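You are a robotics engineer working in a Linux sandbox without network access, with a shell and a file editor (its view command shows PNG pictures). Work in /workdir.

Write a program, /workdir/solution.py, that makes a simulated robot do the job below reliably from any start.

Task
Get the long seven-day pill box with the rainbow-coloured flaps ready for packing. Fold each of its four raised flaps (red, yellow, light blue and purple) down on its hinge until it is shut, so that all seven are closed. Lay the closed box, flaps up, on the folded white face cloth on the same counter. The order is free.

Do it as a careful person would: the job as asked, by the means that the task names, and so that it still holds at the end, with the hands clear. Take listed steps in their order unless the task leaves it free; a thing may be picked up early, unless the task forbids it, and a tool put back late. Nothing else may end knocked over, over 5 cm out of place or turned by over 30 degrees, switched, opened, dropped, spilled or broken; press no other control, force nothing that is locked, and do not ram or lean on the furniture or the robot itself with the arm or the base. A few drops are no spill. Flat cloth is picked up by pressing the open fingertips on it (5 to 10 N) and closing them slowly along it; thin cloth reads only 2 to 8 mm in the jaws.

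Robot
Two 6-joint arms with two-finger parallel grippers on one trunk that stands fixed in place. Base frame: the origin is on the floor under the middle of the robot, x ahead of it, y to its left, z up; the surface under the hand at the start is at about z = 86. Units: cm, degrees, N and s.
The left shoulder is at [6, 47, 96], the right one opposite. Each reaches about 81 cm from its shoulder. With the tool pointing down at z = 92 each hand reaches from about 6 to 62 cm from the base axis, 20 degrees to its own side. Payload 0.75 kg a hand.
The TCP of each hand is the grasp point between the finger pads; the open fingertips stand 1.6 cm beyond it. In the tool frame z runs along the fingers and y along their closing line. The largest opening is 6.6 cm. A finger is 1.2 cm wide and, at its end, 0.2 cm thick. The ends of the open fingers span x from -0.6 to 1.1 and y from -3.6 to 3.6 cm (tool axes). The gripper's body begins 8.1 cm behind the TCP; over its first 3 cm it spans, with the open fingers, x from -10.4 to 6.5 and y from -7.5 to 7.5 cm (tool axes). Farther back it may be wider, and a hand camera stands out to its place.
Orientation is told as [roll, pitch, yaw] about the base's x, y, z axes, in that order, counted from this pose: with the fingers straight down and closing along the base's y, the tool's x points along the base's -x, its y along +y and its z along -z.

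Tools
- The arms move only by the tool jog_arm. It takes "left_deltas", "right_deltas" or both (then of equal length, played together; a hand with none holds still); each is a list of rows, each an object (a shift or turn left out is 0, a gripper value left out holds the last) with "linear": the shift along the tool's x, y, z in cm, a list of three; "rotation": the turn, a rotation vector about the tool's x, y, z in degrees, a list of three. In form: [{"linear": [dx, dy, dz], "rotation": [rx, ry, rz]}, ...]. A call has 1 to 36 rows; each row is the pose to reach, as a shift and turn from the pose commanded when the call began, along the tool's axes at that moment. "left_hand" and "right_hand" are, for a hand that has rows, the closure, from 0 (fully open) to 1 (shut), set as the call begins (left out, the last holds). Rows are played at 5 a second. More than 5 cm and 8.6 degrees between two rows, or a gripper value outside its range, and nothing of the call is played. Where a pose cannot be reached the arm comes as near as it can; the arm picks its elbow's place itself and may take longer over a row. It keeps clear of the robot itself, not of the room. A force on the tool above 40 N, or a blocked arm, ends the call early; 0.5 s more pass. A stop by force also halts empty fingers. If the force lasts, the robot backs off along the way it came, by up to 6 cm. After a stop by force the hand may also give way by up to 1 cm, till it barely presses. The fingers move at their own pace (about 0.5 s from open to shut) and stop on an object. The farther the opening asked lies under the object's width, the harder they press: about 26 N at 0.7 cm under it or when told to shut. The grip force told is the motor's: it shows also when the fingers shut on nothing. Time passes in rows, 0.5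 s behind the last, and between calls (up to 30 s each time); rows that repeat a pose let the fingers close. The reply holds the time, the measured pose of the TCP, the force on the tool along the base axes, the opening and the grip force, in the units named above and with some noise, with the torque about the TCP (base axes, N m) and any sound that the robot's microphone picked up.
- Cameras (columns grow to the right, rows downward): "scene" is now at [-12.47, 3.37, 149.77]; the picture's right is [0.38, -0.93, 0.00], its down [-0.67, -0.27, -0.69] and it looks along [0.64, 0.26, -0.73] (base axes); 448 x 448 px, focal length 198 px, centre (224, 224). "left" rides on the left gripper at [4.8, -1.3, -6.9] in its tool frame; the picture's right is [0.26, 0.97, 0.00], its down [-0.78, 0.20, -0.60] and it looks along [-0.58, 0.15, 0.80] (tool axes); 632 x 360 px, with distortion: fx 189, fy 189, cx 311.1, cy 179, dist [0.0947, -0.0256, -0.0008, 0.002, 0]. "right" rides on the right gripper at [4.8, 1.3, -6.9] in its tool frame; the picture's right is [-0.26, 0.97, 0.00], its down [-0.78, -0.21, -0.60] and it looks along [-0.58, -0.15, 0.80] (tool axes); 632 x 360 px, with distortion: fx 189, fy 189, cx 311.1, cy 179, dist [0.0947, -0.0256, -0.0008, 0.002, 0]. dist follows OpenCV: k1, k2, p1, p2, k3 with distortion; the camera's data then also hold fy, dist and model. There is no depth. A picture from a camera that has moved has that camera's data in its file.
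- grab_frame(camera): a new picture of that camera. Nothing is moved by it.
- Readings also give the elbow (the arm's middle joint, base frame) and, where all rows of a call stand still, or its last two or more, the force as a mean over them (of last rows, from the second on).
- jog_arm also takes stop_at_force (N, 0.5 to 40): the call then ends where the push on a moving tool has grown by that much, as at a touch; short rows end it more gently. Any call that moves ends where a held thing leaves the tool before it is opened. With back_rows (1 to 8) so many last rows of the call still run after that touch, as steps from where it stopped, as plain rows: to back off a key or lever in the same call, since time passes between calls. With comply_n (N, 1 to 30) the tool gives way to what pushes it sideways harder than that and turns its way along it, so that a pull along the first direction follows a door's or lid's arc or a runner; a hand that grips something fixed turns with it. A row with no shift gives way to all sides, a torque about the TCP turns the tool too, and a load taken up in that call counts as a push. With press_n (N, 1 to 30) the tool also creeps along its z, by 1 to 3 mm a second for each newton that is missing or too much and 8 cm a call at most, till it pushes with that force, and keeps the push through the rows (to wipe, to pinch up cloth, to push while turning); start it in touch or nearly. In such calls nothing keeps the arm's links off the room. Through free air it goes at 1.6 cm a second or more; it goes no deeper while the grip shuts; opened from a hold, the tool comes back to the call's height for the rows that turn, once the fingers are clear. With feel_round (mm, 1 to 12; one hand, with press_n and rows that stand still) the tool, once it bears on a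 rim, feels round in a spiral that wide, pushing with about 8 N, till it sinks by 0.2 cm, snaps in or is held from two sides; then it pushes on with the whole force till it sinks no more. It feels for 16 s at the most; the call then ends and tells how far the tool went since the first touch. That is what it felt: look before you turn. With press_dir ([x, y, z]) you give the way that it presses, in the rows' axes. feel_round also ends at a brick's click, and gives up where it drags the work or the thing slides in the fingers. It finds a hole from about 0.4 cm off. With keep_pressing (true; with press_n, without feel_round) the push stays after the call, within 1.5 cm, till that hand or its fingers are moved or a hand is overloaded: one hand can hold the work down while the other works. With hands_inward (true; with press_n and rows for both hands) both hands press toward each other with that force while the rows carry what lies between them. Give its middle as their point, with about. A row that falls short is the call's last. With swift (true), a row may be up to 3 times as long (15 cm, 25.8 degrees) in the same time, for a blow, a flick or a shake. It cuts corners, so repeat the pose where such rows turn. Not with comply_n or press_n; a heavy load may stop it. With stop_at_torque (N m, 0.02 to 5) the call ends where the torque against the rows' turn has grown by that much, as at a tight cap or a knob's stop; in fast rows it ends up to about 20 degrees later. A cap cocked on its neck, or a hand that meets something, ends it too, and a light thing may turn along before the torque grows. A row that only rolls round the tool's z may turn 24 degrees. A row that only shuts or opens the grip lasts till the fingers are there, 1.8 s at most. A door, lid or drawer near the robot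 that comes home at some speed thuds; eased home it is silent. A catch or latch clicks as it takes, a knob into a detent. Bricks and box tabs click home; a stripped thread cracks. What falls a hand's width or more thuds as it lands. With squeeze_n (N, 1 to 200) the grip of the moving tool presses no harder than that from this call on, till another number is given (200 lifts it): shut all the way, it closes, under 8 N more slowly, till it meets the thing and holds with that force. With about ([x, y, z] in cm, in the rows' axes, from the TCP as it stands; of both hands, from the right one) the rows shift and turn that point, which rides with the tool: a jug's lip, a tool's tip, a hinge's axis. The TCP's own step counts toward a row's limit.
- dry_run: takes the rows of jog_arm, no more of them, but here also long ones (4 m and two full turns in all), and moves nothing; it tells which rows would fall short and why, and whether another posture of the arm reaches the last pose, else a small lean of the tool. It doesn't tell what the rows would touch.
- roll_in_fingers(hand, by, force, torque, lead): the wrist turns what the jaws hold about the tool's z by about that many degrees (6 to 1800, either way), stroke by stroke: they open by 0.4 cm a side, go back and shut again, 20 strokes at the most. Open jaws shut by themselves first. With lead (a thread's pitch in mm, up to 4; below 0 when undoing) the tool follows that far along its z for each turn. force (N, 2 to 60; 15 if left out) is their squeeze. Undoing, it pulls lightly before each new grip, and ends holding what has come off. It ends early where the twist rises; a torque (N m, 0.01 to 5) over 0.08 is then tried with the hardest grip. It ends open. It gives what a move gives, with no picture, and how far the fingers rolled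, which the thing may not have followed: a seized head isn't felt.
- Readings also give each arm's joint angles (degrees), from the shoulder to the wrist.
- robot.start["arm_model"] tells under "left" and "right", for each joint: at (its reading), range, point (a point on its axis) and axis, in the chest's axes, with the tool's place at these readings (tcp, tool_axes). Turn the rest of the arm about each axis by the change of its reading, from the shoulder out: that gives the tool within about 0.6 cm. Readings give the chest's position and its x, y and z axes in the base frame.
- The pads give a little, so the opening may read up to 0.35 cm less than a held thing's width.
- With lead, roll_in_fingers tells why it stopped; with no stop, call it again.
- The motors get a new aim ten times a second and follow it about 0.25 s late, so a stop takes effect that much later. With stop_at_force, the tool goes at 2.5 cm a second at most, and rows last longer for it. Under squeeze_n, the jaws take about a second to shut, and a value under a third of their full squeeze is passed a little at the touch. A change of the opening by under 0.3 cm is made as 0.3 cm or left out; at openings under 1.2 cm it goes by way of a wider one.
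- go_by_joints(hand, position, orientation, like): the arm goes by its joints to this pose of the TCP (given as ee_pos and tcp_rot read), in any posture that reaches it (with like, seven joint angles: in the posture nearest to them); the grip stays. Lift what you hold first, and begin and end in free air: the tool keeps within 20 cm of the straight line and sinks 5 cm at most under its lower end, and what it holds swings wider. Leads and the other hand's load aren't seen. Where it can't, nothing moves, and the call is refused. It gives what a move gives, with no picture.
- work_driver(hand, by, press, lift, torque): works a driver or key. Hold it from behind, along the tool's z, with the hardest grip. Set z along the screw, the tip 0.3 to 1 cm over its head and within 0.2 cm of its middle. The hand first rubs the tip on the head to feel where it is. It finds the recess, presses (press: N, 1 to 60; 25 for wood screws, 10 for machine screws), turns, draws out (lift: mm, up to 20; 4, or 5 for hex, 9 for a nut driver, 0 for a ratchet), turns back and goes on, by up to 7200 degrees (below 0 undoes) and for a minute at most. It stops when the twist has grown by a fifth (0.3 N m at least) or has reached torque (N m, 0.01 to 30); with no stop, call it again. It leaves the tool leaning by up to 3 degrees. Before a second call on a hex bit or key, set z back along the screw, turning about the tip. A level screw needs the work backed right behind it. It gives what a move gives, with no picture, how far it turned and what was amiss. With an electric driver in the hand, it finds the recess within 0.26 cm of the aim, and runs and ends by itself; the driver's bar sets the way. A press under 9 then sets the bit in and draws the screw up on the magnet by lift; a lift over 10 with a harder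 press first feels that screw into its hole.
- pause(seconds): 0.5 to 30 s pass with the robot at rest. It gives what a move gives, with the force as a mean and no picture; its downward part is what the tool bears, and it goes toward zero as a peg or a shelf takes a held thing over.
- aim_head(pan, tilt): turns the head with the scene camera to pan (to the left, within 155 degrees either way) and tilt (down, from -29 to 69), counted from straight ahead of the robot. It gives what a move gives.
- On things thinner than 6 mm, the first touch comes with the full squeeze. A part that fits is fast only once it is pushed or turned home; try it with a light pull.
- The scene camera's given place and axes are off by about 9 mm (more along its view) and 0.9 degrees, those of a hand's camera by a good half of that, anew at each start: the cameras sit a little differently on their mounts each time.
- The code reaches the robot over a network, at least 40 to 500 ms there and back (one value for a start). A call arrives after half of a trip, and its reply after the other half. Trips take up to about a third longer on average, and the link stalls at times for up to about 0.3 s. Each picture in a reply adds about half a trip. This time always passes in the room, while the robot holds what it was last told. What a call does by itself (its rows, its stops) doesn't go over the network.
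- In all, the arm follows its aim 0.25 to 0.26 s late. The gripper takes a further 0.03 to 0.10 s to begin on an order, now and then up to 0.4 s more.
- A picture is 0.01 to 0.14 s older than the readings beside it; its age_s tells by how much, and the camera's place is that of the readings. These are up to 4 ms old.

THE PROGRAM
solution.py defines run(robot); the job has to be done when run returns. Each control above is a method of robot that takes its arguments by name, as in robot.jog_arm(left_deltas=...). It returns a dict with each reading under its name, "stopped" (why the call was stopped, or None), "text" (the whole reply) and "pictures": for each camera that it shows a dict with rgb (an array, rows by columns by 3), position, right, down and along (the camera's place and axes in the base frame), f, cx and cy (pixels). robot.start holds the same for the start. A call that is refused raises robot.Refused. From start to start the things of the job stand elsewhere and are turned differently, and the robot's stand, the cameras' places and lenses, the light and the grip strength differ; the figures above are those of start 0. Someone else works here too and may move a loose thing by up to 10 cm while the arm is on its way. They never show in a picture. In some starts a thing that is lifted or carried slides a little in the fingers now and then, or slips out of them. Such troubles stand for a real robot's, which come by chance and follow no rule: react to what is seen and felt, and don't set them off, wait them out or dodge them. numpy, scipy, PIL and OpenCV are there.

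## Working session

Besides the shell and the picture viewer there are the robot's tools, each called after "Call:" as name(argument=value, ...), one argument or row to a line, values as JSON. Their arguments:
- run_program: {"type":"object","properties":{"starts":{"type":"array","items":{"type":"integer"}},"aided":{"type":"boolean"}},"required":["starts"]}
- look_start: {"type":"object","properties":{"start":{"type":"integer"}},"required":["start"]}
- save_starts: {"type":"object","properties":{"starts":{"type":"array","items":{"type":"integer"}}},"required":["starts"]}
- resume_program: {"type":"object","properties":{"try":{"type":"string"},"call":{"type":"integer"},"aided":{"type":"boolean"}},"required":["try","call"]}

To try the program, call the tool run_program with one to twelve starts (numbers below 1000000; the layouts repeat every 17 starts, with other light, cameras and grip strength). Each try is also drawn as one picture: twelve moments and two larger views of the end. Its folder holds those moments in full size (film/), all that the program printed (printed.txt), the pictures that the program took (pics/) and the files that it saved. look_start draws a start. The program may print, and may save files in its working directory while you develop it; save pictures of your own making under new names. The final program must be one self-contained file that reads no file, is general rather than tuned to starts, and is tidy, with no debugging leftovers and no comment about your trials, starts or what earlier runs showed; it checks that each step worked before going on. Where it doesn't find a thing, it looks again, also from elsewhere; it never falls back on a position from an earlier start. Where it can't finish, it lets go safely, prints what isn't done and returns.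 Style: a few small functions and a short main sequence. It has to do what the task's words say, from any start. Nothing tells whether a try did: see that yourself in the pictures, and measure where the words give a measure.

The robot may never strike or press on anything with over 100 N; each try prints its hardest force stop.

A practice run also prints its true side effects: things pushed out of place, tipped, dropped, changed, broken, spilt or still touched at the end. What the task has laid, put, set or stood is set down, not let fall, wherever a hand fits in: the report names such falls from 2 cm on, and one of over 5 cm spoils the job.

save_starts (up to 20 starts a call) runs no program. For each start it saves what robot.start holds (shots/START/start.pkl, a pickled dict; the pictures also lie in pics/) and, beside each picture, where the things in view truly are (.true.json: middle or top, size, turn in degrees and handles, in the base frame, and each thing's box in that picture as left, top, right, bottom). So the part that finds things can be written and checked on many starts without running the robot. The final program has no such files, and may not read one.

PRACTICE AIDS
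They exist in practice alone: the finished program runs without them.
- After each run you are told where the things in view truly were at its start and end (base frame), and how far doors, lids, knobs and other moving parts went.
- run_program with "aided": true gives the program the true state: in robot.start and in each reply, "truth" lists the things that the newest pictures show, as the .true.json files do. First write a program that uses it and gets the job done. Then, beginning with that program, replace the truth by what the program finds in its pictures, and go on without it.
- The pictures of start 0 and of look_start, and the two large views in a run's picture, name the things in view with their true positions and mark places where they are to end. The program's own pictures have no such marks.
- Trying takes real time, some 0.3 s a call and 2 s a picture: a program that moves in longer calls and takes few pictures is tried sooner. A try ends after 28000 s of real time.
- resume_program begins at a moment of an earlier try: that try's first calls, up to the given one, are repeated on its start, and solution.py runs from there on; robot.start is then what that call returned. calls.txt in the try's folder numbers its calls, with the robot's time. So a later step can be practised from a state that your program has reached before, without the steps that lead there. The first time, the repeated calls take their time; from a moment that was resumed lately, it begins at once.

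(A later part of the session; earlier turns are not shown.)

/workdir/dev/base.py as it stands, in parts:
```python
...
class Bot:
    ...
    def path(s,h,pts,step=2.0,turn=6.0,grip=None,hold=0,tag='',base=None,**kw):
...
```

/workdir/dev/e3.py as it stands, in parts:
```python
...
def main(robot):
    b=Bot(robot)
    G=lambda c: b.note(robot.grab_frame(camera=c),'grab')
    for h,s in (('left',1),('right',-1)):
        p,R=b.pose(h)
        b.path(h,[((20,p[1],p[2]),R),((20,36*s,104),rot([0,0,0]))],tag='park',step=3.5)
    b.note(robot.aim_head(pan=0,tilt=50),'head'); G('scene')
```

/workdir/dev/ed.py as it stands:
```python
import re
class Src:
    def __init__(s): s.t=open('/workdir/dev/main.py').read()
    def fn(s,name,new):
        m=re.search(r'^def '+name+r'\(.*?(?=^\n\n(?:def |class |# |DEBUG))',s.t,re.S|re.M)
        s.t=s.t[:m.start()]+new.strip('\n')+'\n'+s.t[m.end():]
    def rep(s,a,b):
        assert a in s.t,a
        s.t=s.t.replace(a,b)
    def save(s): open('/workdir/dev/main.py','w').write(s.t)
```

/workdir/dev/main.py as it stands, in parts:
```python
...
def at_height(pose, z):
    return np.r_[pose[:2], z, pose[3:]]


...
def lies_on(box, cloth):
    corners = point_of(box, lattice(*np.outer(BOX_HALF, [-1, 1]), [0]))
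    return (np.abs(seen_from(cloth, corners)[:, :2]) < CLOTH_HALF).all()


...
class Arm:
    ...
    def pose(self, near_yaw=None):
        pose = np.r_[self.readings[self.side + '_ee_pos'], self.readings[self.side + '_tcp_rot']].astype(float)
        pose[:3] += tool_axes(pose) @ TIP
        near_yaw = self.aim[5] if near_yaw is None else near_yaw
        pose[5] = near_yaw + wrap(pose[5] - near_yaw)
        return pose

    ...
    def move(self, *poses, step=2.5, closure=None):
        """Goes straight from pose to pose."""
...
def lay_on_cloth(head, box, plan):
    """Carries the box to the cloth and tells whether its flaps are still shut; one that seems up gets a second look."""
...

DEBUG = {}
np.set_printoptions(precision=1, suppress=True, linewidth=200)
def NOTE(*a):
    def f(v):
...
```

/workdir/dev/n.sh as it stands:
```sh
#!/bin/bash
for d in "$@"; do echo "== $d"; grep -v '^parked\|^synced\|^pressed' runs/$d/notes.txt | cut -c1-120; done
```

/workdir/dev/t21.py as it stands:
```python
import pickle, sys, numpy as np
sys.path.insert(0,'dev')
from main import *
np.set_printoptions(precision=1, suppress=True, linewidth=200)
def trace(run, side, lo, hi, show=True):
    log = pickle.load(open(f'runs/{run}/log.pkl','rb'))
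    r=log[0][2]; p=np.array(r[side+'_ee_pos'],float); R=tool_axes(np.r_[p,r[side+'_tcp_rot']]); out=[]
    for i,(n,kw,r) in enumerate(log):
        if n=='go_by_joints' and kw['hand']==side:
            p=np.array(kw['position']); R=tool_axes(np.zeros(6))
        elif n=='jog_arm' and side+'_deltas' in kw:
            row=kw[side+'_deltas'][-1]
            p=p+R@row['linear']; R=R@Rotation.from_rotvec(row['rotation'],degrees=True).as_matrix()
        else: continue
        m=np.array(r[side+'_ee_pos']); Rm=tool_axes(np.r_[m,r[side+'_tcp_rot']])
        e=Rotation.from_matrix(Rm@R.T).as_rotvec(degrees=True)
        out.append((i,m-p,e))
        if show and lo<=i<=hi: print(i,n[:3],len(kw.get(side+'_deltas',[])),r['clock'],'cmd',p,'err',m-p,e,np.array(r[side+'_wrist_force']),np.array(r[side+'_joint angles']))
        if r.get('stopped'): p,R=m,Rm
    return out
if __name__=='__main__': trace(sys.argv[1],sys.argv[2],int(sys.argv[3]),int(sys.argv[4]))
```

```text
truly, at the end (base frame, cm): Monday lid of the pill box middle [30.9, 24.0, 89.5], turned to -0.0 degrees (shut 0.0, open 125.0); Wednesday lid of the pill box middle [36.1, 24.0, 89.4], turned to -0.0 degrees (shut 0.0, open 125.0); Friday lid of the pill box middle [41.3, 23.9, 89.4], turned to -0.0 degrees (shut 0.0, open 125.0); Sunday lid of the pill box middle [46.5, 23.8, 89.4], turned to -0.0 degrees (shut 0.0, open 125.0); pill box middle [38.7, 24.0, 88.1], turned -1.0 degrees; face cloth middle [40.9, 23.7, 86.6], its own corners [[28.8, 29.8, 86.3], [28.9, 29.4, 86.9], [52.9, 29.0, 86.9], [52.8, 29.5, 86.3]], 53% lying open; Tuesday lid of the pill box middle [33.5, 24.0, 89.5], turned to -0.0 degrees (shut 0.0, open 125.0); vitamin tablet middle [38.2, -35.1, 86.8], turned -90.0 degrees; vitamin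 tablet middle [38.2, -32.7, 86.8], turned -90.0 degrees; tablet dish middle [39.0, -33.9, 86.8], turned -90.0 degrees; vitamin tablet middle [40.3, -33.9, 86.8], turned -90.0 degrees; Thursday lid of the pill box middle [38.7, 23.9, 89.4], turned to -0.0 degrees (shut 0.0, open 125.0); hot towel cabinet door middle [49.7, 42.9, 105.9], turned to 0.0 degrees (shut 0.0, open 110.0); Saturday lid of the pill box middle [43.9, 23.9, 89.4], turned to -0.0 degrees (shut 0.0, open 125.0); electric toothbrush button middle [50.6, -30.5, 97.6], slid to -0.0 (shut 0.0, open 0.3); electric toothbrush middle [52.0, -30.5, 96.7], turned -90.0 degrees
truly, parts that move: Monday lid of the pill box turns from 0 (shut) to 125 (open) degrees: 100 at the start, -0 to 100 on the way, -0 at the end; Wednesday lid of the pill box turns from 0 (shut) to 125 (open) degrees: 100 at the start, -0 to 100 on the way, -0 at the end; Friday lid of the pill box turns from 0 (shut) to 125 (open) degrees: 100 at the start, -0 to 100 on the way, -0 at the end; Sunday lid of the pill box turns from 0 (shut) to 125 (open) degrees: 100 at the start, -0 to 100 on the way, -0 at the end; Saturday lid of the pill box turns from 0 (shut) to 125 (open) degrees: -0 at the start, -0 to -0 on the way, -0 at the end; Tuesday lid of the pill box turns from 0 (shut) to 125 (open) degrees: -0 at the start, -0 to -0 on the way, -0 at the end; Thursday lid of the pill box turns from 0 (shut) to 125 (open) degrees: -0 at the start, -0 to -0 on the way, -0 at the end; electric toothbrush button slides from 0 (shut) to 3 (open) mm: -0 at the start, -0 to -0 on the way, -0 at the end
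All seven flaps are shut and the box lies on the cloth.

start 47205: the program ran to its end; ended at 186 s after 83 calls; force stops 0; side effects: none; picture: runs/010_start47205/film.png
truly, at the start (base frame, cm): Monday lid of the pill box middle [42.0, -2.2, 90.5], turned to 100.0 degrees (shut 0.0, open 125.0); Wednesday lid of the pill box middle [38.7, -6.2, 90.5], turned to 100.0 degrees (shut 0.0, open 125.0); Friday lid of the pill box middle [35.4, -10.2, 90.5], turned to 100.0 degrees (shut 0.0, open 125.0); Sunday lid of the pill box middle [32.1, -14.2, 90.5], turned to 100.0 degrees (shut 0.0, open 125.0); pill box middle [35.1, -6.6, 87.1], turned -130.0 degrees; face cloth middle [40.0, 23.6, 86.6], its own corners [[27.8, 29.7, 86.3], [27.9, 29.3, 86.9], [52.0, 29.0, 86.9], [51.9, 29.5, 86.3]], 52% lying open; electric toothbrush button middle [50.6, -30.5, 97.6], slid to -0.0 (shut 0.0, open 0.3); Saturday lid of the pill box middle [31.7, -10.5, 88.4], turned to -0.0 degrees (shut 0.0, open 125.0); Thursday lid of the pill box middle [35.0, -6.5, 88.4], turned to -0.0 degrees (shut 0.0, open 125.0); vitamin tablet middle [38.2, -32.7, 86.8], turned -90.0 degrees; electric toothbrush middle [52.0, -30.5, 96.7], turned -90.0 degrees; vitamin tablet middle [40.3, -33.9, 86.8], turned -90.0 degrees; tablet dish middle [39.0, -33.9, 86.8], turned -90.0 degrees; vitamin tablet middle [38.2, -35.1, 86.8], turned -90.0 degrees; Tuesday lid of the pill box middle [38.3, -2.5, 88.4], turned to -0.0 degrees (shut 0.0, open 125.0); aroma diffuser power button middle [61.5, -7.5, 88.0], slid to -0.0 (shut 0.0, open 0.3)
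truly, at the end (base frame, cm): Monday lid of the pill box middle [31.1, 23.4, 89.4], turned to -0.0 degrees (shut 0.0, open 125.0); Wednesday lid of the pill box middle [36.3, 23.3, 89.4], turned to -0.0 degrees (shut 0.0, open 125.0); Friday lid of the pill box middle [41.5, 23.1, 89.4], turned to -0.0 degrees (shut 0.0, open 125.0); Sunday lid of the pill box middle [46.7, 23.0, 89.4], turned to -0.0 degrees (shut 0.0, open 125.0); pill box middle [38.9, 23.3, 88.1], turned -1.0 degrees; face cloth middle [40.0, 23.6, 86.5], its own corners [[27.8, 29.7, 86.3], [27.9, 29.3, 86.9], [52.0, 29.0, 86.9], [51.9, 29.5, 86.3]], 52% lying open; Tuesday lid of the pill box middle [33.7, 23.3, 89.4], turned to -0.0 degrees (shut 0.0, open 125.0); vitamin tablet middle [38.2, -35.1, 86.8], turned -90.0 degrees; vitamin tablet middle [38.2, -32.7, 86.8], turned -90.0 degrees; tablet dish middle [39.0, -33.9, 86.8], turned -90.0 degrees; vitamin tablet middle [40.3, -33.9, 86.8], turned -90.0 degrees; Thursday lid of the pill box middle [38.9, 23.2, 89.4], turned to -0.0 degrees (shut 0.0, open 125.0); hot towel cabinet door middle [49.7, 42.9, 105.9], turned to 0.0 degrees (shut 0.0, open 110.0); Saturday lid of the pill box middle [44.1, 23.1, 89.4], turned to -0.0 degrees (shut 0.0, open 125.0); electric toothbrush button middle [50.6, -30.5, 97.6], slid to -0.0 (shut 0.0, open 0.3); electric toothbrush middle [52.0, -30.5, 96.7], turned -90.0 degrees
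truly, parts that move: Monday lid of the pill box turns from 0 (shut) to 125 (open) degrees: 100 at the start, -0 to 100 on the way, -0 at the end; Wednesday lid of the pill box turns from 0 (shut) to 125 (open) degrees: 100 at the start, -0 to 100 on the way, -0 at the end; Friday lid of the pill box turns from 0 (shut) to 125 (open) degrees: 100 at the start, -0 to 100 on the way, -0 at the end; Sunday lid of the pill box turns from 0 (shut) to 125 (open) degrees: 100 at the start, -0 to 100 on the way, -0 at the end; electric toothbrush button slides from 0 (shut) to 3 (open) mm: -0 at the start, -0 to -0 on the way, -0 at the end; Saturday lid of the pill box turns from 0 (shut) to 125 (open) degrees: -0 at the start, -0 to -0 on the way, -0 at the end; Thursday lid of the pill box turns from 0 (shut) to 125 (open) degrees: -0 at the start, -0 to -0 on the way, -0 at the end; Tuesday lid of the pill box turns from 0 (shut) to 125 (open) degrees: -0 at the start, -0 to -0 on the way, -0 at the end
All seven flaps are shut and the box lies on the cloth.

start 777001: the program ran to its end; ended at 205 s after 87 calls; force stops 0; side effects: none; picture: runs/010_start777001/film.png
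truly, at the start (base frame, cm): Monday lid of the pill box middle [44.3, -15.2, 90.5], turned to 100.0 degrees (shut 0.0, open 125.0); Wednesday lid of the pill box middle [39.3, -13.9, 90.5], turned to 100.0 degrees (shut 0.0, open 125.0); Friday lid of the pill box middle [34.3, -12.6, 90.5], turned to 100.0 degrees (shut 0.0, open 125.0); Sunday lid of the pill box middle [29.2, -11.4, 90.5], turned to 100.0 degrees (shut 0.0, open 125.0); pill box middle [37.4, -10.8, 87.1], turned 166.0 degrees; face cloth middle [35.0, 18.6, 86.6], its own corners [[22.9, 24.7, 86.3], [23.0, 24.2, 86.9], [47.0, 24.0, 86.9], [46.9, 24.4, 86.3]], 52% lying open; hot towel cabinet switch middle [44.8, 23.0, 89.4], turned to -7.0 degrees (shut -7.0, open 7.0); kettle switch middle [52.3, 2.7, 89.8], turned to 0.0 degrees (shut 0.0, open 14.0); Saturday lid of the pill box middle [32.4, -9.4, 88.4], turned to -0.0 degrees (shut 0.0, open 125.0); Thursday lid of the pill box middle [37.4, -10.7, 88.4], turned to -0.0 degrees (shut 0.0, open 125.0); electric toothbrush button middle [45.6, -35.5, 97.6], slid to -0.0 (shut 0.0, open 0.3); Tuesday lid of the pill box middle [42.5, -12.0, 88.4], turned to -0.0 degrees (shut 0.0, open 125.0); vitamin tablet middle [37.2, -24.3, 86.8], turned -90.0 degrees; vitamin tablet middle [37.2, -26.7, 86.8], turned -90.0 degrees; tablet dish middle [38.0, -25.5, 86.8], turned -90.0 degrees; vitamin tablet middle [39.3, -25.5, 86.8], turned -90.0 degrees
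truly, at the end (base frame, cm): Monday lid of the pill box middle [41.7, 17.6, 89.4], turned to -0.0 degrees (shut 0.0, open 125.0); Wednesday lid of the pill box middle [36.5, 17.8, 89.4], turned to -0.0 degrees (shut 0.0, open 125.0); Friday lid of the pill box middle [31.3, 18.0, 89.4], turned to -0.0 degrees (shut 0.0, open 125.0); Sunday lid of the pill box middle [26.2, 18.2, 89.4], turned to -0.0 degrees (shut 0.0, open 125.0); pill box middle [33.9, 17.8, 88.1], turned 178.0 degrees; face cloth middle [35.0, 18.6, 86.5], its own corners [[22.9, 24.7, 86.3], [22.9, 24.2, 86.9], [47.0, 24.0, 86.9], [46.9, 24.4, 86.3]], 52% lying open; hot towel cabinet door middle [44.7, 37.9, 105.9], turned to 0.0 degrees (shut 0.0, open 110.0); Saturday lid of the pill box middle [28.7, 18.1, 89.4], turned to -0.0 degrees (shut 0.0, open 125.0); electric toothbrush button middle [45.6, -35.5, 97.6], slid to -0.0 (shut 0.0, open 0.3); vitamin tablet middle [37.2, -26.7, 86.8], turned -90.0 degrees; vitamin tablet middle [37.2, -24.3, 86.8], turned -90.0 degrees; tablet dish middle [38.0, -25.5, 86.8], turned -90.0 degrees; Thursday lid of the pill box middle [33.9, 17.9, 89.4], turned to -0.0 degrees (shut 0.0, open 125.0); vitamin tablet middle [39.3, -25.5, 86.8], turned -90.0 degrees; electric toothbrush middle [47.0, -35.5, 96.7], turned -90.0 degrees; Tuesday lid of the pill box middle [39.1, 17.7, 89.4], turned to -0.0 degrees (shut 0.0, open 125.0)
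truly, parts that move: Monday lid of the pill box turns from 0 (shut) to 125 (open) degrees: 100 at the start, -0 to 100 on the way, -0 at the end; Wednesday lid of the pill box turns from 0 (shut) to 125 (open) degrees: 100 at the start, -0 to 100 on the way, -0 at the end; Friday lid of the pill box turns from 0 (shut) to 125 (open) degrees: 100 at the start, -0 to 100 on the way, -0 at the end; Sunday lid of the pill box turns from 0 (shut) to 125 (open) degrees: 100 at the start, -0 to 100 on the way, -0 at the end; hot towel cabinet switch turns from -7 (shut) to 7 (open) degrees: -7 at the start, -7 to -7 on the way, -7 at the end; kettle switch turns from 0 (shut) to 14 (open) degrees: 0 at the start, 0 to 0 on the way, 0 at the end; Saturday lid of the pill box turns from 0 (shut) to 125 (open) degrees: -0 at the start, -0 to 0.2 on the way, -0 at the end; Thursday lid of the pill box turns from 0 (shut) to 125 (open) degrees: -0 at the start, -0 to -0 on the way, -0 at the end
All seven flaps are shut and the box lies on the cloth.

start 31415: the program ran to its end; ended at 193 s after 87 calls; force stops 0; side effects: none; picture: runs/010_start31415/film.png
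truly, at the start (base frame, cm): Monday lid of the pill box middle [44.3, -15.2, 90.5], turned to 100.0 degrees (shut 0.0, open 125.0); Wednesday lid of the pill box middle [39.3, -13.9, 90.5], turned to 100.0 degrees (shut 0.0, open 125.0); Friday lid of the pill box middle [34.3, -12.6, 90.5], turned to 100.0 degrees (shut 0.0, open 125.0); pill box middle [37.4, -10.8, 87.1], turned 166.0 degrees; face cloth middle [35.0, 18.6, 86.6], its own corners [[22.8, 24.7, 86.3], [22.9, 24.3, 86.9], [47.0, 24.0, 86.9], [46.9, 24.5, 86.3]], 52% lying open; electric toothbrush middle [47.0, -35.5, 96.7], turned -90.0 degrees; vitamin tablet middle [39.3, -25.5, 86.8], turned -90.0 degrees; vitamin tablet middle [37.2, -26.7, 86.8], turned -90.0 degrees; tablet dish middle [38.0, -25.5, 86.8], turned -90.0 degrees; vitamin tablet middle [37.2, -24.3, 86.8], turned -90.0 degrees; Saturday lid of the pill box middle [32.4, -9.4, 88.4], turned to -0.0 degrees (shut 0.0, open 125.0); Thursday lid of the pill box middle [37.4, -10.7, 88.4], turned to -0.0 degrees (shut 0.0, open 125.0); kettle switch middle [52.3, 2.8, 89.8], turned to 0.0 degrees (shut 0.0, open 14.0); Tuesday lid of the pill box middle [42.5, -12.0, 88.4], turned to -0.0 degrees (shut 0.0, open 125.0); face cleansing brush button middle [46.0, -48.5, 89.3], slid to -0.0 (shut 0.0, open 0.3); aroma diffuser lid middle [63.0, -12.5, 95.6], turned to -0.0 degrees (shut 0.0, open 100.0)
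truly, at the end (base frame, cm): Monday lid of the pill box middle [42.0, 17.6, 89.4], turned to -0.0 degrees (shut 0.0, open 125.0); Wednesday lid of the pill box middle [36.8, 17.8, 89.4], turned to -0.0 degrees (shut 0.0, open 125.0); Friday lid of the pill box middle [31.6, 18.1, 89.4], turned to 0.0 degrees (shut 0.0, open 125.0); Sunday lid of the pill box middle [26.4, 18.3, 89.4], turned to -0.0 degrees (shut 0.0, open 125.0); pill box middle [34.2, 17.9, 88.1], turned 177.0 degrees; face cloth middle [35.2, 18.5, 86.5], its own corners [[23.0, 24.6, 86.3], [23.1, 24.2, 86.9], [47.1, 23.8, 86.9], [47.1, 24.3, 86.3]], 51% lying open; hot towel cabinet door middle [44.7, 37.9, 105.9], turned to 0.0 degrees (shut 0.0, open 110.0); Saturday lid of the pill box middle [29.0, 18.2, 89.4], turned to -0.0 degrees (shut 0.0, open 125.0); electric toothbrush button middle [45.6, -35.5, 97.6], slid to -0.0 (shut 0.0, open 0.3); vitamin tablet middle [37.2, -26.7, 86.8], turned -90.0 degrees; tablet dish middle [38.0, -25.5, 86.8], turned -90.0 degrees; Thursday lid of the pill box middle [34.2, 18.0, 89.4], turned to -0.0 degrees (shut 0.0, open 125.0); electric toothbrush middle [47.0, -35.5, 96.7], turned -90.0 degrees; Tuesday lid of the pill box middle [39.4, 17.7, 89.4], turned to -0.0 degrees (shut 0.0, open 125.0); face cleansing brush button middle [46.0, -48.5, 89.3], slid to -0.0 (shut 0.0, open 0.3); face cleansing brush middle [46.0, -51.5, 87.5], turned -90.0 degrees
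truly, parts that move: Monday lid of the pill box turns from 0 (shut) to 125 (open) degrees: 100 at the start, -0 to 100 on the way, -0 at the end; Wednesday lid of the pill box turns from 0 (shut) to 125 (open) degrees: 100 at the start, -0 to 100 on the way, -0 at the end; Friday lid of the pill box turns from 0 (shut) to 125 (open) degrees: 100 at the start, -0 to 100 on the way, 0 at the end; Saturday lid of the pill box turns from 0 (shut) to 125 (open) degrees: -0 at the start, -0 to 0.2 on the way, -0 at the end; Thursday lid of the pill box turns from 0 (shut) to 125 (open) degrees: -0 at the start, -0 to -0 on the way, -0 at the end; kettle switch turns from 0 (shut) to 14 (open) degrees: 0 at the start, 0 to 0 on the way, 0 at the end; Tuesday lid of the pill box turns from 0 (shut) to 125 (open) degrees: -0 at the start, -0 to -0 on the way, -0 at the end; face cleansing brush button slides from 0 (shut) to 3 (open) mm: -0 at the start, -0 to -0 on the way, -0 at the end
All seven flaps are shut and the box lies on the cloth.

start 271828: the program ran to its end; ended at 182 s after 85 calls; force stops 0; side effects: none; picture: runs/010_start271828/film.png
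truly, at the start (base frame, cm): Monday lid of the pill box middle [29.8, -10.4, 90.5], turned to 100.0 degrees (shut 0.0, open 125.0); Wednesday lid of the pill box middle [34.9, -9.4, 90.5], turned to 100.0 degrees (shut 0.0, open 125.0); Sunday lid of the pill box middle [45.1, -7.4, 90.5], turned to 100.0 degrees (shut 0.0, open 125.0); pill box middle [38.0, -11.4, 87.1], turned 11.0 degrees; face cloth middle [35.0, 18.6, 86.6], its own corners [[22.9, 24.7, 86.3], [23.0, 24.2, 86.9], [47.0, 24.0, 86.9], [46.9, 24.4, 86.3]], 52% lying open; Tuesday lid of the pill box middle [32.9, -12.5, 88.4], turned to -0.0 degrees (shut 0.0, open 125.0); Thursday lid of the pill box middle [38.0, -11.5, 88.4], turned to -0.0 degrees (shut 0.0, open 125.0); Saturday lid of the pill box middle [43.1, -10.5, 88.4], turned to -0.0 degrees (shut 0.0, open 125.0); vitamin tablet middle [33.2, -34.6, 86.8], turned -90.0 degrees; electric toothbrush middle [47.0, -35.5, 96.7], turned -90.0 degrees; vitamin tablet middle [35.3, -35.8, 86.8], turned -90.0 degrees; tablet dish middle [34.0, -35.8, 86.8], turned -90.0 degrees; kettle switch middle [52.3, 2.7, 89.8], turned to 0.0 degrees (shut 0.0, open 14.0); vitamin tablet middle [33.2, -37.0, 86.8], turned -90.0 degrees; hot towel cabinet switch middle [44.8, 23.0, 89.4], turned to -7.0 degrees (shut -7.0, open 7.0); kettle lid middle [62.1, 7.9, 107.5], turned to -0.0 degrees (shut 0.0, open 82.0)
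truly, at the end (base frame, cm): Monday lid of the pill box middle [26.7, 18.0, 89.4], turned to -0.0 degrees (shut 0.0, open 125.0); Wednesday lid of the pill box middle [31.9, 18.1, 89.4], turned to -0.0 degrees (shut 0.0, open 125.0); Friday lid of the pill box middle [37.1, 18.2, 89.4], turned to -0.0 degrees (shut 0.0, open 125.0); Sunday lid of the pill box middle [42.3, 18.4, 89.4], turned to -0.0 degrees (shut 0.0, open 125.0); pill box middle [34.5, 18.3, 88.1], turned 2.0 degrees; face cloth middle [35.0, 18.6, 86.5], its own corners [[22.9, 24.6, 86.3], [22.9, 24.2, 86.9], [47.0, 24.0, 86.9], [46.9, 24.4, 86.3]], 52% lying open; vitamin tablet middle [33.2, -37.0, 86.8], turned -90.0 degrees; vitamin tablet middle [33.2, -34.6, 86.8], turned -90.0 degrees; tablet dish middle [34.0, -35.8, 86.8], turned -90.0 degrees; vitamin tablet middle [35.3, -35.8, 86.8], turned -90.0 degrees; hot towel cabinet door middle [44.7, 37.9, 105.9], turned to 0.0 degrees (shut 0.0, open 110.0); Tuesday lid of the pill box middle [29.3, 18.0, 89.4], turned to -0.0 degrees (shut 0.0, open 125.0); electric toothbrush button middle [45.6, -35.5, 97.6], slid to -0.0 (shut 0.0, open 0.3); Thursday lid of the pill box middle [34.5, 18.2, 89.4], turned to -0.0 degrees (shut 0.0, open 125.0); electric toothbrush middle [47.0, -35.5, 96.7], turned -90.0 degrees; Saturday lid of the pill box middle [39.7, 18.3, 89.4], turned to -0.0 degrees (shut 0.0, open 125.0)
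truly, parts that move: Monday lid of the pill box turns from 0 (shut) to 125 (open) degrees: 100 at the start, -0 to 100 on the way, -0 at the end; Wednesday lid of the pill box turns from 0 (shut) to 125 (open) degrees: 100 at the start, -0 to 100 on the way, -0 at the end; Sunday lid of the pill box turns from 0 (shut) to 125 (open) degrees: 100 at the start, -0 to 100 on the way, -0 at the end; Tuesday lid of the pill box turns from 0 (shut) to 125 (open) degrees: -0 at the start, -0 to 0.1 on the way, -0 at the end; Thursday lid of the pill box turns from 0 (shut) to 125 (open) degrees: -0 at the start, -0 to -0 on the way, -0 at the end; Saturday lid of the pill box turns from 0 (shut) to 125 (open) degrees: -0 at the start, -0 to -0 on the way, -0 at the end; kettle switch turns from 0 (shut) to 14 (open) degrees: 0 at the start, 0 to 0 on the way, 0 at the end; hot towel cabinet switch turns from -7 (shut) to 7 (open) degrees: -7 at the start, -7 to -7 on the way, -7 at the end
All seven flaps are shut and the box lies on the cloth.
```

```bash
cd /workdir && dev/n.sh 010_start118 | head -14; dev/n.sh 010_start116 | tail -11; for d in runs/010_*; do echo -n "${d#runs/010_start} "; grep '^set\|^over\|^carried' $d/notes.txt | sed 's/\[ */[/; s/  */ /g' | awk '{printf "%s ", $1} /^carried/{printf "%s; ", $4} /^over/{printf "%s; ",$4} /^set/{printf "%s F%s | ", $4, $NF}'; echo; done; python dev/t21.py 010_start118 right 8 24
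```

```text
== 010_start118
survey (37.0,-11.0,86.0|164) (35.0,17.5,87.0|-2) 2.9 2.2 [0. 0. 0.]
plan right G(164,20,2.6) G(180,20,2.6) (35.0,-1.0,86.0|0)
inspect (37.2,-9.9,86.2|165) [ nan   0. 100.   0. 100.   0.  98.] [346 348] 3.5 [ 2.1 -3.6]
inspect (37.1,-9.7,86.2|165) [ nan   2. 100.   0. 100.   0.  98.] [370 370] 3.0 [ 1.  -3.1]
gripped 0.0 4.3 12.1
SETBACK the right arm did not get there (stopped in row 6 (right hand): the held thing left the tool; the commanded pose
survey (36.0,-7.0,86.0|159) (35.5,18.5,87.0|-2) 2.9 2.1 [0.2 1.1 0. ]
plan right G(159,20,2.6) G(180,20,2.6) (35.0,0.0,86.0|0)
inspect (35.5,-6.9,86.2|161) [ nan   0. 102.   0.  36.   0.  92.] [319 319] 3.5 [ 0.3 -2.4]
inspect (35.3,-7.0,86.1|161) [ nan   0. 102.   0.  38.   0.  92.] [350 350] 2.8 [ 0.6 -2.5]
gripped 0.2 4.2 12.0
carried [-0.1 -0.6 -0.8  1.4 -0.3 -0.1] 4.2
over [ 0.1  0.1  0.7  1.  -0.2  0.3]
inspect (33.9,-0.9,85.9|-174) [0. 0. 0. 0. 0. 0. 0.] [534 534] 4.2 [0.3 2.1]
survey (34.0,-1.5,86.0|-173) (35.0,17.5,87.0|-2) 4.2 2.0 [ 1.9 -0.5  0. ]
plan left G(-173,20,2.6) G(-182,20,2.6) (34.0,17.5,87.0|-2)
inspect (33.6,0.3,85.9|-168) [nan  0.  0.  0.  0.  0.  0.] [364 364] 3.8 [-0.1  2.9]
inspect (33.7,0.7,85.9|-167) [nan nan  0.  0.  0.  0.  0.] [291 290] 3.0 [-1.3  3.1]
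gripped 0.4 4.3 12.8
carried [-0.3 -0.1 -1.3 -1.6 -1.  -0.2] 4.3
over [ 0.  -0.1  0.7 -0.5 -0.5  0. ]
set [ 0.2 -0.3  0.1 -0.4 -0.5 -0.1] 4.3 [-2.9  3.   3.7]
inspect (34.0,19.0,86.7|-183) [0. 0. 0. 0. 0. 0. 0.] [482 482] 4.3 [-1.7  2.4]
survey (34.0,19.0,87.0|171) (35.0,19.5,87.0|-1) 4.2 2.0 [1.5 1.3 0. ]
110 carried -2.8; over 0.6; set 0.2 F4.3] | carried -1.; over 0.8; set 0.3 F5.9] | 
116 carried -2.4; over 0.6; set 0.3 F4.7] | carried -1.3; over 0.7; set 0.1 F3.7] | 
117 carried -1.; over 0.5; set 0.5 F8.4] | carried -0.9; over 0.8; set 0.3 F] | 
118 carried -0.8; over 0.7; set 0.2 F2.1] | carried -0.6; over 0.9; set 0.3 F] | 
119 carried -2.9; over 0.6; set 0.5 F7.7] | carried -1.3; over 0.8; set 0.2 F4.8] | 
20311 carried -3.; over 0.8; set 0.4 F4.9] | carried -1.2; over 0.8; set 0.3 F5.9] | 
271828 carried -0.9; over 0.7; set 0.2 F2.2] | carried -1.1; over 0.8; set 0.3 F] | 
31415 carried -0.8; over 0.8; set 0. F0.9] | carried -1.; over 0.8; set 0.2 F5.6] | 
47205 carried -2.9; over 0.6; set 0.3 F5.4] | carried -1.3; over 0.8; set 0.3 F5.1] | 
777001 carried -0.8; over 0.8; set 0.4 F4.3] | carried -1.2; over 0.7; set 0.2 F3.5] | 
8 jog 6 17.7 cmd [ 33.5 -10.7  96.7] err [-0.5 -0.3 -0.6] [-1.   1.1 -0. ] [ -9.8 -14.9  -2.1] [ 61.5  17.1   0.   88.3 -20.   72.5 -97.1]
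10 jog 5 21.9 cmd [33.7 -9.7 91.9] err [-0.  -0.  -0.1] [-0.1  0.4 -0.2] [1.5 2.9 6.1] [ 61.5  21.7   0.   89.9 -21.1  65.4 -95.2]
11 jog 1 22.7 cmd [33.7 -9.7 91.9] err [-0.  -0.  -0.1] [-0.1  0.4 -0.2] [2.3 3.6 7.4] [ 61.5  21.7   0.   90.  -21.2  65.3 -95.2]
13 jog 1 25.9 cmd [33.8 -8.7 91. ] err [-0.2 -0.5 -0.6] [-0.9  0.9 -0.4] [ -7.6 -15.3   0.4] [ 61.9  23.8   0.   89.3 -21.3  65.  -94.6]
14 jog 1 26.7 cmd [34.  -8.1 91.6] err [-0.1 -0.4 -0.6] [-0.6  0.5 -0.4] [ -7.5 -17.2  -1.6] [ 62.1  24.5   0.   87.  -21.2  66.1 -94.7]
15 jog 3 27.9 cmd [33.8 -8.7 88.2] err [-0.  0.  0.] [-0.1  0.3 -0.1] [2.  3.1 5.6] [ 62.1  26.    0.   90.4 -22.1  61.  -92.8]
16 jog 6 31.2 cmd [33.8 -8.7 88.2] err [ 0.  -0.1 -0.3] [-0.3  0.2 -0.3] [2.  4.8 5.4] [ 62.1  26.4   0.   90.6 -22.4  60.7 -92.4]
17 jog 6 33.0 cmd [33.7 -8.8 92.8] err [-0.3 -0.5 -2.7] [-2.7  1.5 -0. ] [ -1.7  -1.  -10.6] [ 62.1  24.8   0.   88.3 -21.2  66.8 -95.4]
18 jog 8 35.3 cmd [29.7  0.1 92.8] err [ 1.6 -4.2 -0.7] [-1.   0.6 -8.8] [-2.  -6.6 -1.8] [ 67.1  28.1   0.   78.8 -20.5  70.3 -97.9]
19 jog 6 37.5 cmd [31.3 -4.1 92.1] err [0. 0. 0.] [ 0.1 -0.2 -0.1] [-3.1 -6.1 -2.7] [ 67.1  28.1   0.   78.8 -20.6  70.3 -97.8]
20 jog 5 39.1 cmd [31.3 -4.1 98.7] err [ 0.  -0.  -1.8] [-1.7  0.6 -0.1] [-0.4 -0.8 -8.4] [  67.1   27.1    0.    70.9  -19.7   80.4 -101.5]
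21 jog 24 44.6 cmd [ 20.3 -31.8 103.4] err [0.3 0.1 0. ] [ 0.8 -0.1  0.5] [8.1 9.5 3.5] [ 46.1 -28.3   0.  121.8   0.5  85.9  11.2]
22 jog 5 46.3 cmd [ 20.4 -38.  103.4] err [ 0.3  0.2 -0. ] [ 0.9 -0.3  0.7] [10.   7.8  5.1] [ 31.3 -36.1   0.  126.9   0.6  88.5  30.5]
23 go_ 0 47.1 cmd [ 20.4 -38.  103.4] err [ 0.1  0.  -0.1] [ 0.2  0.1 -0. ] [3.9 0.9 2.2] [ 31.6 -36.2   0.  127.    0.2  89.2  31.6]
```

```bash
cd /workdir && cat dev/t9.py
```

```text
import sys,pickle,time,json; sys.path.insert(0,'/workdir/dev')
from main import *
class R: pass
def boxdist(p,lo,hi): return np.linalg.norm(np.maximum(np.maximum(np.array(lo)-p,p-np.array(hi)),0),axis=-1)
def cyl(p,x,y,r,top): return np.hypot(np.maximum(np.hypot(p[:,0]-x,p[:,1]-y)-r,0),np.maximum(p[:,2]-top,0))
def clear(p,off):
    p=p-np.r_[off,0]
    return dict(cab=boxdist(p,[43.3,17,86],[80,60,120]),handle=boxdist(p,[38.3,19.5,98],[44,21.5,114]),kettle=cyl(p,62,5.2,8,110),ksw=boxdist(p,[51.5,1.5,88],[55,4,91]),diff=cyl(p,62,-12.5,5.5,101),tooth=cyl(p,47,-35.5,1.6,107.5))
def block(x,y,z): return lattice(np.linspace(*x,5),np.linspace(*y,5),np.linspace(*z,3))
a=np.linspace(0,2*np.pi,12)
HAND=np.vstack([block((-3.5,3.5),(-7.5,7.5),(-12,-8.1)),block((-10.4,0),(-3,3),(-14,-8.1)),block((3,6.5),(-3,3),(-11,-5.5)),block((-1,1.5),(-5,5),(-8,0))]+[np.c_[4.5*np.cos(a),4.5*np.sin(a),0*a+z] for z in (-13,-17,-21,-24)])
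def body(arm,pose):
    pts=pose[:3]+(HAND-TIP)@tool_axes(pose).T
    w=pose[:3]+tool_axes(pose)@(WRIST-TIP); s=np.array([6,47*arm.sign,96]); d=w-s; L=np.linalg.norm(d); u=d/L; n=np.array([0,0,1])-u*u[2]; n/=np.linalg.norm(n)
    e=s+d/2+n*np.sqrt(max(30.3**2-L*L/4,0)); side=np.cross(u,n)
    return np.vstack([pts]+[w+(e-w)*t+4*k for t in np.linspace(0,1,10) for k in (side,-side,n,-n)])
def worst(arm,poses,off):
    out=(99,'')
    for p,q in zip(poses,poses[1:]):
        for r in np.linspace(p,q,8):
            for k,v in clear(body(arm,r),off).items(): out=min(out,(round(float(v.min()),1),k))
    return out
rng=np.random.default_rng(0)
bad=0;n=0
for s in range(17):
    d=pickle.load(open(f'shots/{s}/start.pkl','rb')); r=R(); r.start=d
    T={t['name']:t for t in json.load(open(f'shots/{s}/pics/000_scene.true.json'))['things']}
    arms=[Arm(r,'left'),Arm(r,'right')]
    c=np.array(T['face cloth']['centre']); off=c[:2]-[35,18.6]
    b=Place(np.r_[T['pill box']['centre'][:2],86],T['pill box']['yaw']); spot=Place(np.array([c[0]-1,-1.5,86]),0)
    def ev(b,goal):
        gs=[goal] if goal.centre[2]>86 else [Place(goal.centre*[1,0,1]+[0,y,0],0) for y in range(-3,4 if off[1]>2 else 2)]
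        pl=plan_carry(arms,b,gs) or plan_carry(arms,b,[g._replace(yaw=b.yaw) for g in gs])
        if not pl: return '-',0,0,9,(9,'')
        arm,take,put,goal=pl
        P=[grip_pose(b,take,HOVER),grip_pose(b,take,0.8),grip_pose(b,take,4.8)]; E=[grip_pose(goal,put,4.8),grip_pose(goal,put,.8),grip_pose(goal,put,HOVER)]
        path=[np.array([20,38*arm.sign,102,0,0,0]),arm.gate(P[0])]+P+[P[2]+(E[0]-P[2])*[.3,.3,0,0,0,0]]+E+[arm.gate(E[2])]
        return arm.side+'%d'%goal.centre[1],take,put,round(max(arm.strain(p) for p in path),1),worst(arm,path,off)
    NOTE(s,off,b,'dish',T['tablet dish']['centre'][:2] if 'tablet dish' in T else '',*ev(b,spot))
    if s in (0,1,6,9):
        NOTE('    lay',*ev(spot,Place(np.r_[c[:2]-[1.5,0],87],0)))
        for arm,y in zip(arms,(0,180)):
            bb=Place(spot.centre+[2,2*arm.sign,0],y); P=[fold_pose(arm,bb,7.8*arm.sign,*q) for q in ((6.3,9.5),(6.3,5),(-.9,1.4))]
            NOTE('    fold',arm.side,max(arm.strain(p) for p in P),worst(arm,[arm.gate(P[0])]+P,off))
    if len(sys.argv)>1:
        for k in range(12):
            t=rng.uniform(0,7); bb=Place(b.centre+rng.uniform(4,10)*np.array([np.cos(t),np.sin(t),0]),b.yaw+rng.uniform(-20,20))
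            pts=point_of(bb,block((-9,9),(-2,3),(0,5)))
            if bb.centre[0]<c[0]-6 or min(v.min() for v in clear(pts,off).values())<2 or pts[:,1].max()>c[1]-6: continue
            e=ev(bb,spot); n+=1
            if e[3]>2.2 or e[4][0]<1.5: bad+=1; NOTE('      !!',bb,*e)
print(bad,n)
```

```bash
cd /workdir && sed -i 's/range(12):/range(30):/' dev/t9.py && time python dev/t9.py x | grep '!!\|^[0-9]* [0-9]*$' | cut -c1-130
```

```text
      !! (51.3,6.8,86.0|-89) left0 G(-89,-15,-2.6) G(0,-15,-2.6) 1.7 (0.2, 'ksw')
      !! (47.7,6.3,86.0|85) left0 G(-95,-15,-2.6) G(0,-15,-2.6) 0.0 (1.2, 'handle')
      !! (49.4,-12.5,86.0|55) right0 G(55,0,-2.6) G(0,0,-2.6) 0.0 (1.1, 'diff')
3 336
real	0m24.223s
user	0m24.041s
sys	0m0.336s
```

```bash
cd /workdir && python - <<'E'
import sys; sys.path.insert(0,'dev')
from ed import Src
s=Src()
s.rep("""    arm.move(at_height(arm.aim, arm.aim[2] + end[2] - arm.pose()[2] - 0.1), step=0.4)
""","""    arm.move(at_height(arm.aim, arm.aim[2] + end[2] - arm.pose()[2] - 0.4), step=0.4)
""")
s.rep("""            laid = lies_on(box, cloth)
            if shut and laid:
                print(""","""            laid = laid and lies_on(box, cloth)
            if laid:
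                print(""")
s.rep("                shut = lay_on_cloth(head, box, to_cloth)","                laid = shut = lay_on_cloth(head, box, to_cloth)")
s.save()
E
cat > dev/clean.py <<'E'
import re
t=open('/workdir/dev/main.py').read()
t=t[:t.index('\n\nDEBUG = {}')]
t=''.join(l for l in t.splitlines(True) if not re.match(r'\s*(NOTE\(|DEBUG\[)',l))
open('/workdir/solution.py','w').write(t.rstrip('\n')+'\n')
E
python dev/clean.py; grep -n 'NOTE\|DEBUG\|open(\|pickle' solution.py; awk 'length>120{print FILENAME": "FNR": "length}' solution.py; python -m pyflakes solution.py 2>&1 | head; wc -l solution.py; sed -n '/^# Steps/,$p' solution.py
```

```text
solution.py: 328: 128
solution.py: 351: 123
solution.py: 414: 124
solution.py: 565: 121
python3.13: No module named pyflakes
565 solution.py
# Steps

def survey(head, arms):
    """Parks the hands and finds the box, the cloth and what else is on the counter."""
    for aside, pan, tilt in ((PARKED_Y, 0, 50), (PARKED_Y + 10, -20, 45), (PARKED_Y + 10, 20, 55)):
        for arm in arms:
            arm.park(aside)
        view = head.look(pan, tilt)
        box, cloth = find_box(view, COUNTER), find_cloth(view)
        if box and cloth and (np.abs(seen_from(cloth, box.centre)[:2]) < CLOTH_HALF).all():
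            box = find_box(view, cloth.centre[2])
        if box and cloth:
            return box, cloth, find_clutter(view, box)
    raise Setback(f"the {'cloth' if box else 'pill box'} is not to be seen")


def inspect(arm, box, pose, within=3.5):
    """Looks at the box from a pose over it. Gives its place and the angles of its flaps."""
    arm.go_over(pose)
    view = arm.look()
    fits = [fit_box(view, arm.pose()[:3], guess) for guess in (box, find_box(view, box.centre[2])) if guess]
    _, seen, angles = max(fits, key=lambda fit: fit[0])
    if np.isfinite(angles).sum() < 3 or not alike(seen, box, within, 15):
        raise Setback('the box is no longer where it was seen')
    return seen, angles


def pick_up(arm, box, grip):
    """Comes down round the box, wide of the raised flaps, looks again and takes it by its long sides."""
    grip = lined_up(grip, box)
    arm.move(grip_pose(box, grip, HOVER - 0.5, 0.7), grip_pose(box, grip, 4.5, 0.7), step=1.5)
    box, _ = inspect(arm, box, arm.aim)
    grip = lined_up(grip, box)
    arm.settle(grip_pose(box, grip, 3.6, -0.15))
    miss = arm.settle(grip_pose(box, grip, GRIP_HEIGHT, -0.15))
    if miss > 0.9:
        raise Setback('the fingers did not get down beside the box')
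    arm.set_fingers(1.0)
    if not arm.holds_box():
        raise Setback('the grip missed the box')
    return box, grip


def carry(head, box, arm, take, put, goal):
    """Carries the box low over the counter and sets it down. Gives where it should now be."""
    seen, _ = inspect(arm, box, grip_pose(box, take, HOVER, 0.7), within=6)
    miss = head.true_up(box, seen)
    seen, take = pick_up(arm, seen, take)
    goal = Place(goal.centre + miss + [0, 0, seen.centre[2] - box.centre[2]], goal.yaw)
    lifted, end = grip_pose(seen, take, GRIP_HEIGHT + LIFT), grip_pose(goal, put, GRIP_HEIGHT)
    before = at_height(end - [2, 0, 0, 0, 0, 0], lifted[2])
    arm.move(at_height(arm.aim, arm.aim[2] + 1), lifted, step=1.0)
    arm.move(lifted + (before - lifted) * [0.3, 0.3, 0, 0, 0, 0], before, step=1.5)
    if not arm.holds_box():
        raise Setback('the box slipped out of the fingers')
    arm.move(at_height(before, end[2] + 2.0), step=0.8)
    arm.settle(at_height(end, end[2] + 0.8), step=0.8)
    arm.move(at_height(arm.aim, arm.aim[2] + end[2] - arm.pose()[2] - 0.4), step=0.4)
    arm.set_fingers(0.0)
    arm.move(grip_pose(goal, put, HOVER + 2), step=1.5)
    return Place(goal.centre, seen.yaw + put.yaw - take.yaw)


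def inspect_flaps(arm, box, along, within=3.5):
    return inspect(arm, box, fold_pose(arm, box, along, 0.5, HOVER + 0.5), within)


def fold_flap(arm, box, flap):
    """Pushes a flap over from behind with the shut fingers, along its arc, and presses it down."""
    def at(aside, height):
        return fold_pose(arm, box, FLAP_X[flap], aside, height)

    arm.move(at(BEHIND, HOVER), step=1.0, closure=1.0)
    arm.move(at(BEHIND, 5.0), at(1.8, 5.0), at(0.3, 4.2), at(-0.4, 3.2), at(-0.4, BOX_TOP - 1.2), step=0.9)
    arm.move(at(0.0, HOVER + 3), step=2.3)


def fold_flaps(head, arms, box):
    """Shuts the flaps with the hand on the hinges' side, the nearest first, till a look shows none raised."""
    ahead = 1 if abs(wrap(box.yaw)) < 90 else -1
    arm = next(arm for arm in arms if arm.sign == ahead)
    seen, angles = inspect_flaps(arm, box, 2.0 * ahead, within=6)
    head.true_up(box, seen)
    to_do = (angles > SHUT) | (np.arange(7) % 2 == 0)
    for _ in range(3):
        for flap in np.flatnonzero(to_do)[::ahead]:
            seen, _ = inspect_flaps(arm, seen, 0.7 * FLAP_X[flap])
            fold_flap(arm, seen, flap)
        seen, angles = inspect_flaps(arm, seen, 2.0 * ahead)
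        to_do = (angles > SHUT) | (np.isnan(angles) & ~to_do)
        if not to_do.any():
            return
    raise Setback('a flap does not stay shut')


def bring_to_front(head, arms, box, clutter):
    """Sets the box down between the arms, pointing away from the robot or, failing that, turned as it can be."""
    plan = plan_carry(arms, box, free_spots(clutter, 0)) or plan_carry(arms, box, free_spots(clutter, box.yaw))
    if not plan:
        raise Setback('no hand reaches the box')
    carry(head, box, *plan)


def lay_on_cloth(head, box, plan):
    """Carries the box to the cloth and tells whether its flaps are still shut; one that seems up gets a second look."""
    box = carry(head, box, *plan)
    angles = np.full(7, np.nan)
    for aside in (0.0, 2.0):
        pose = grip_pose(box, plan.put._replace(lean=30), HOVER + 1.5) - [0, aside, 0, 0, 0, 0]
        angles = np.fmin(angles, inspect(plan.arm, box, pose)[1])
        if not (angles > SHUT).any():
            return True
    return False


def run(robot):
    head, arms = Head(robot), [Arm(robot, 'left'), Arm(robot, 'right')]
    shut = laid = False
    for _ in range(ROUNDS):
        try:
            box, cloth, clutter = survey(head, arms)
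            laid = laid and lies_on(box, cloth)
            if laid:
                print('All seven flaps are shut and the box lies on the cloth.')
                return
            to_cloth = shut and plan_carry(arms, box, [Place(cloth.centre - [SHORT_OF_MIDDLE, 0, 0], cloth.yaw)])
            if to_cloth:
                laid = shut = lay_on_cloth(head, box, to_cloth)
            elif shut or not any(alike(box, spot, 2, 12) for spot in free_spots(clutter, 0)):
                bring_to_front(head, arms, box, clutter)
            else:
                fold_flaps(head, arms, box)
                shut = True
        except (Setback, robot.Refused) as why:
            print(f'Looking again, as {why}.')
    for arm in arms:
        with suppress(Setback, robot.Refused):
            arm.park(PARKED_Y)
    print('Not done:', 'laying the box on the cloth.' if shut else 'shutting the flaps and laying the box on the cloth.')
```

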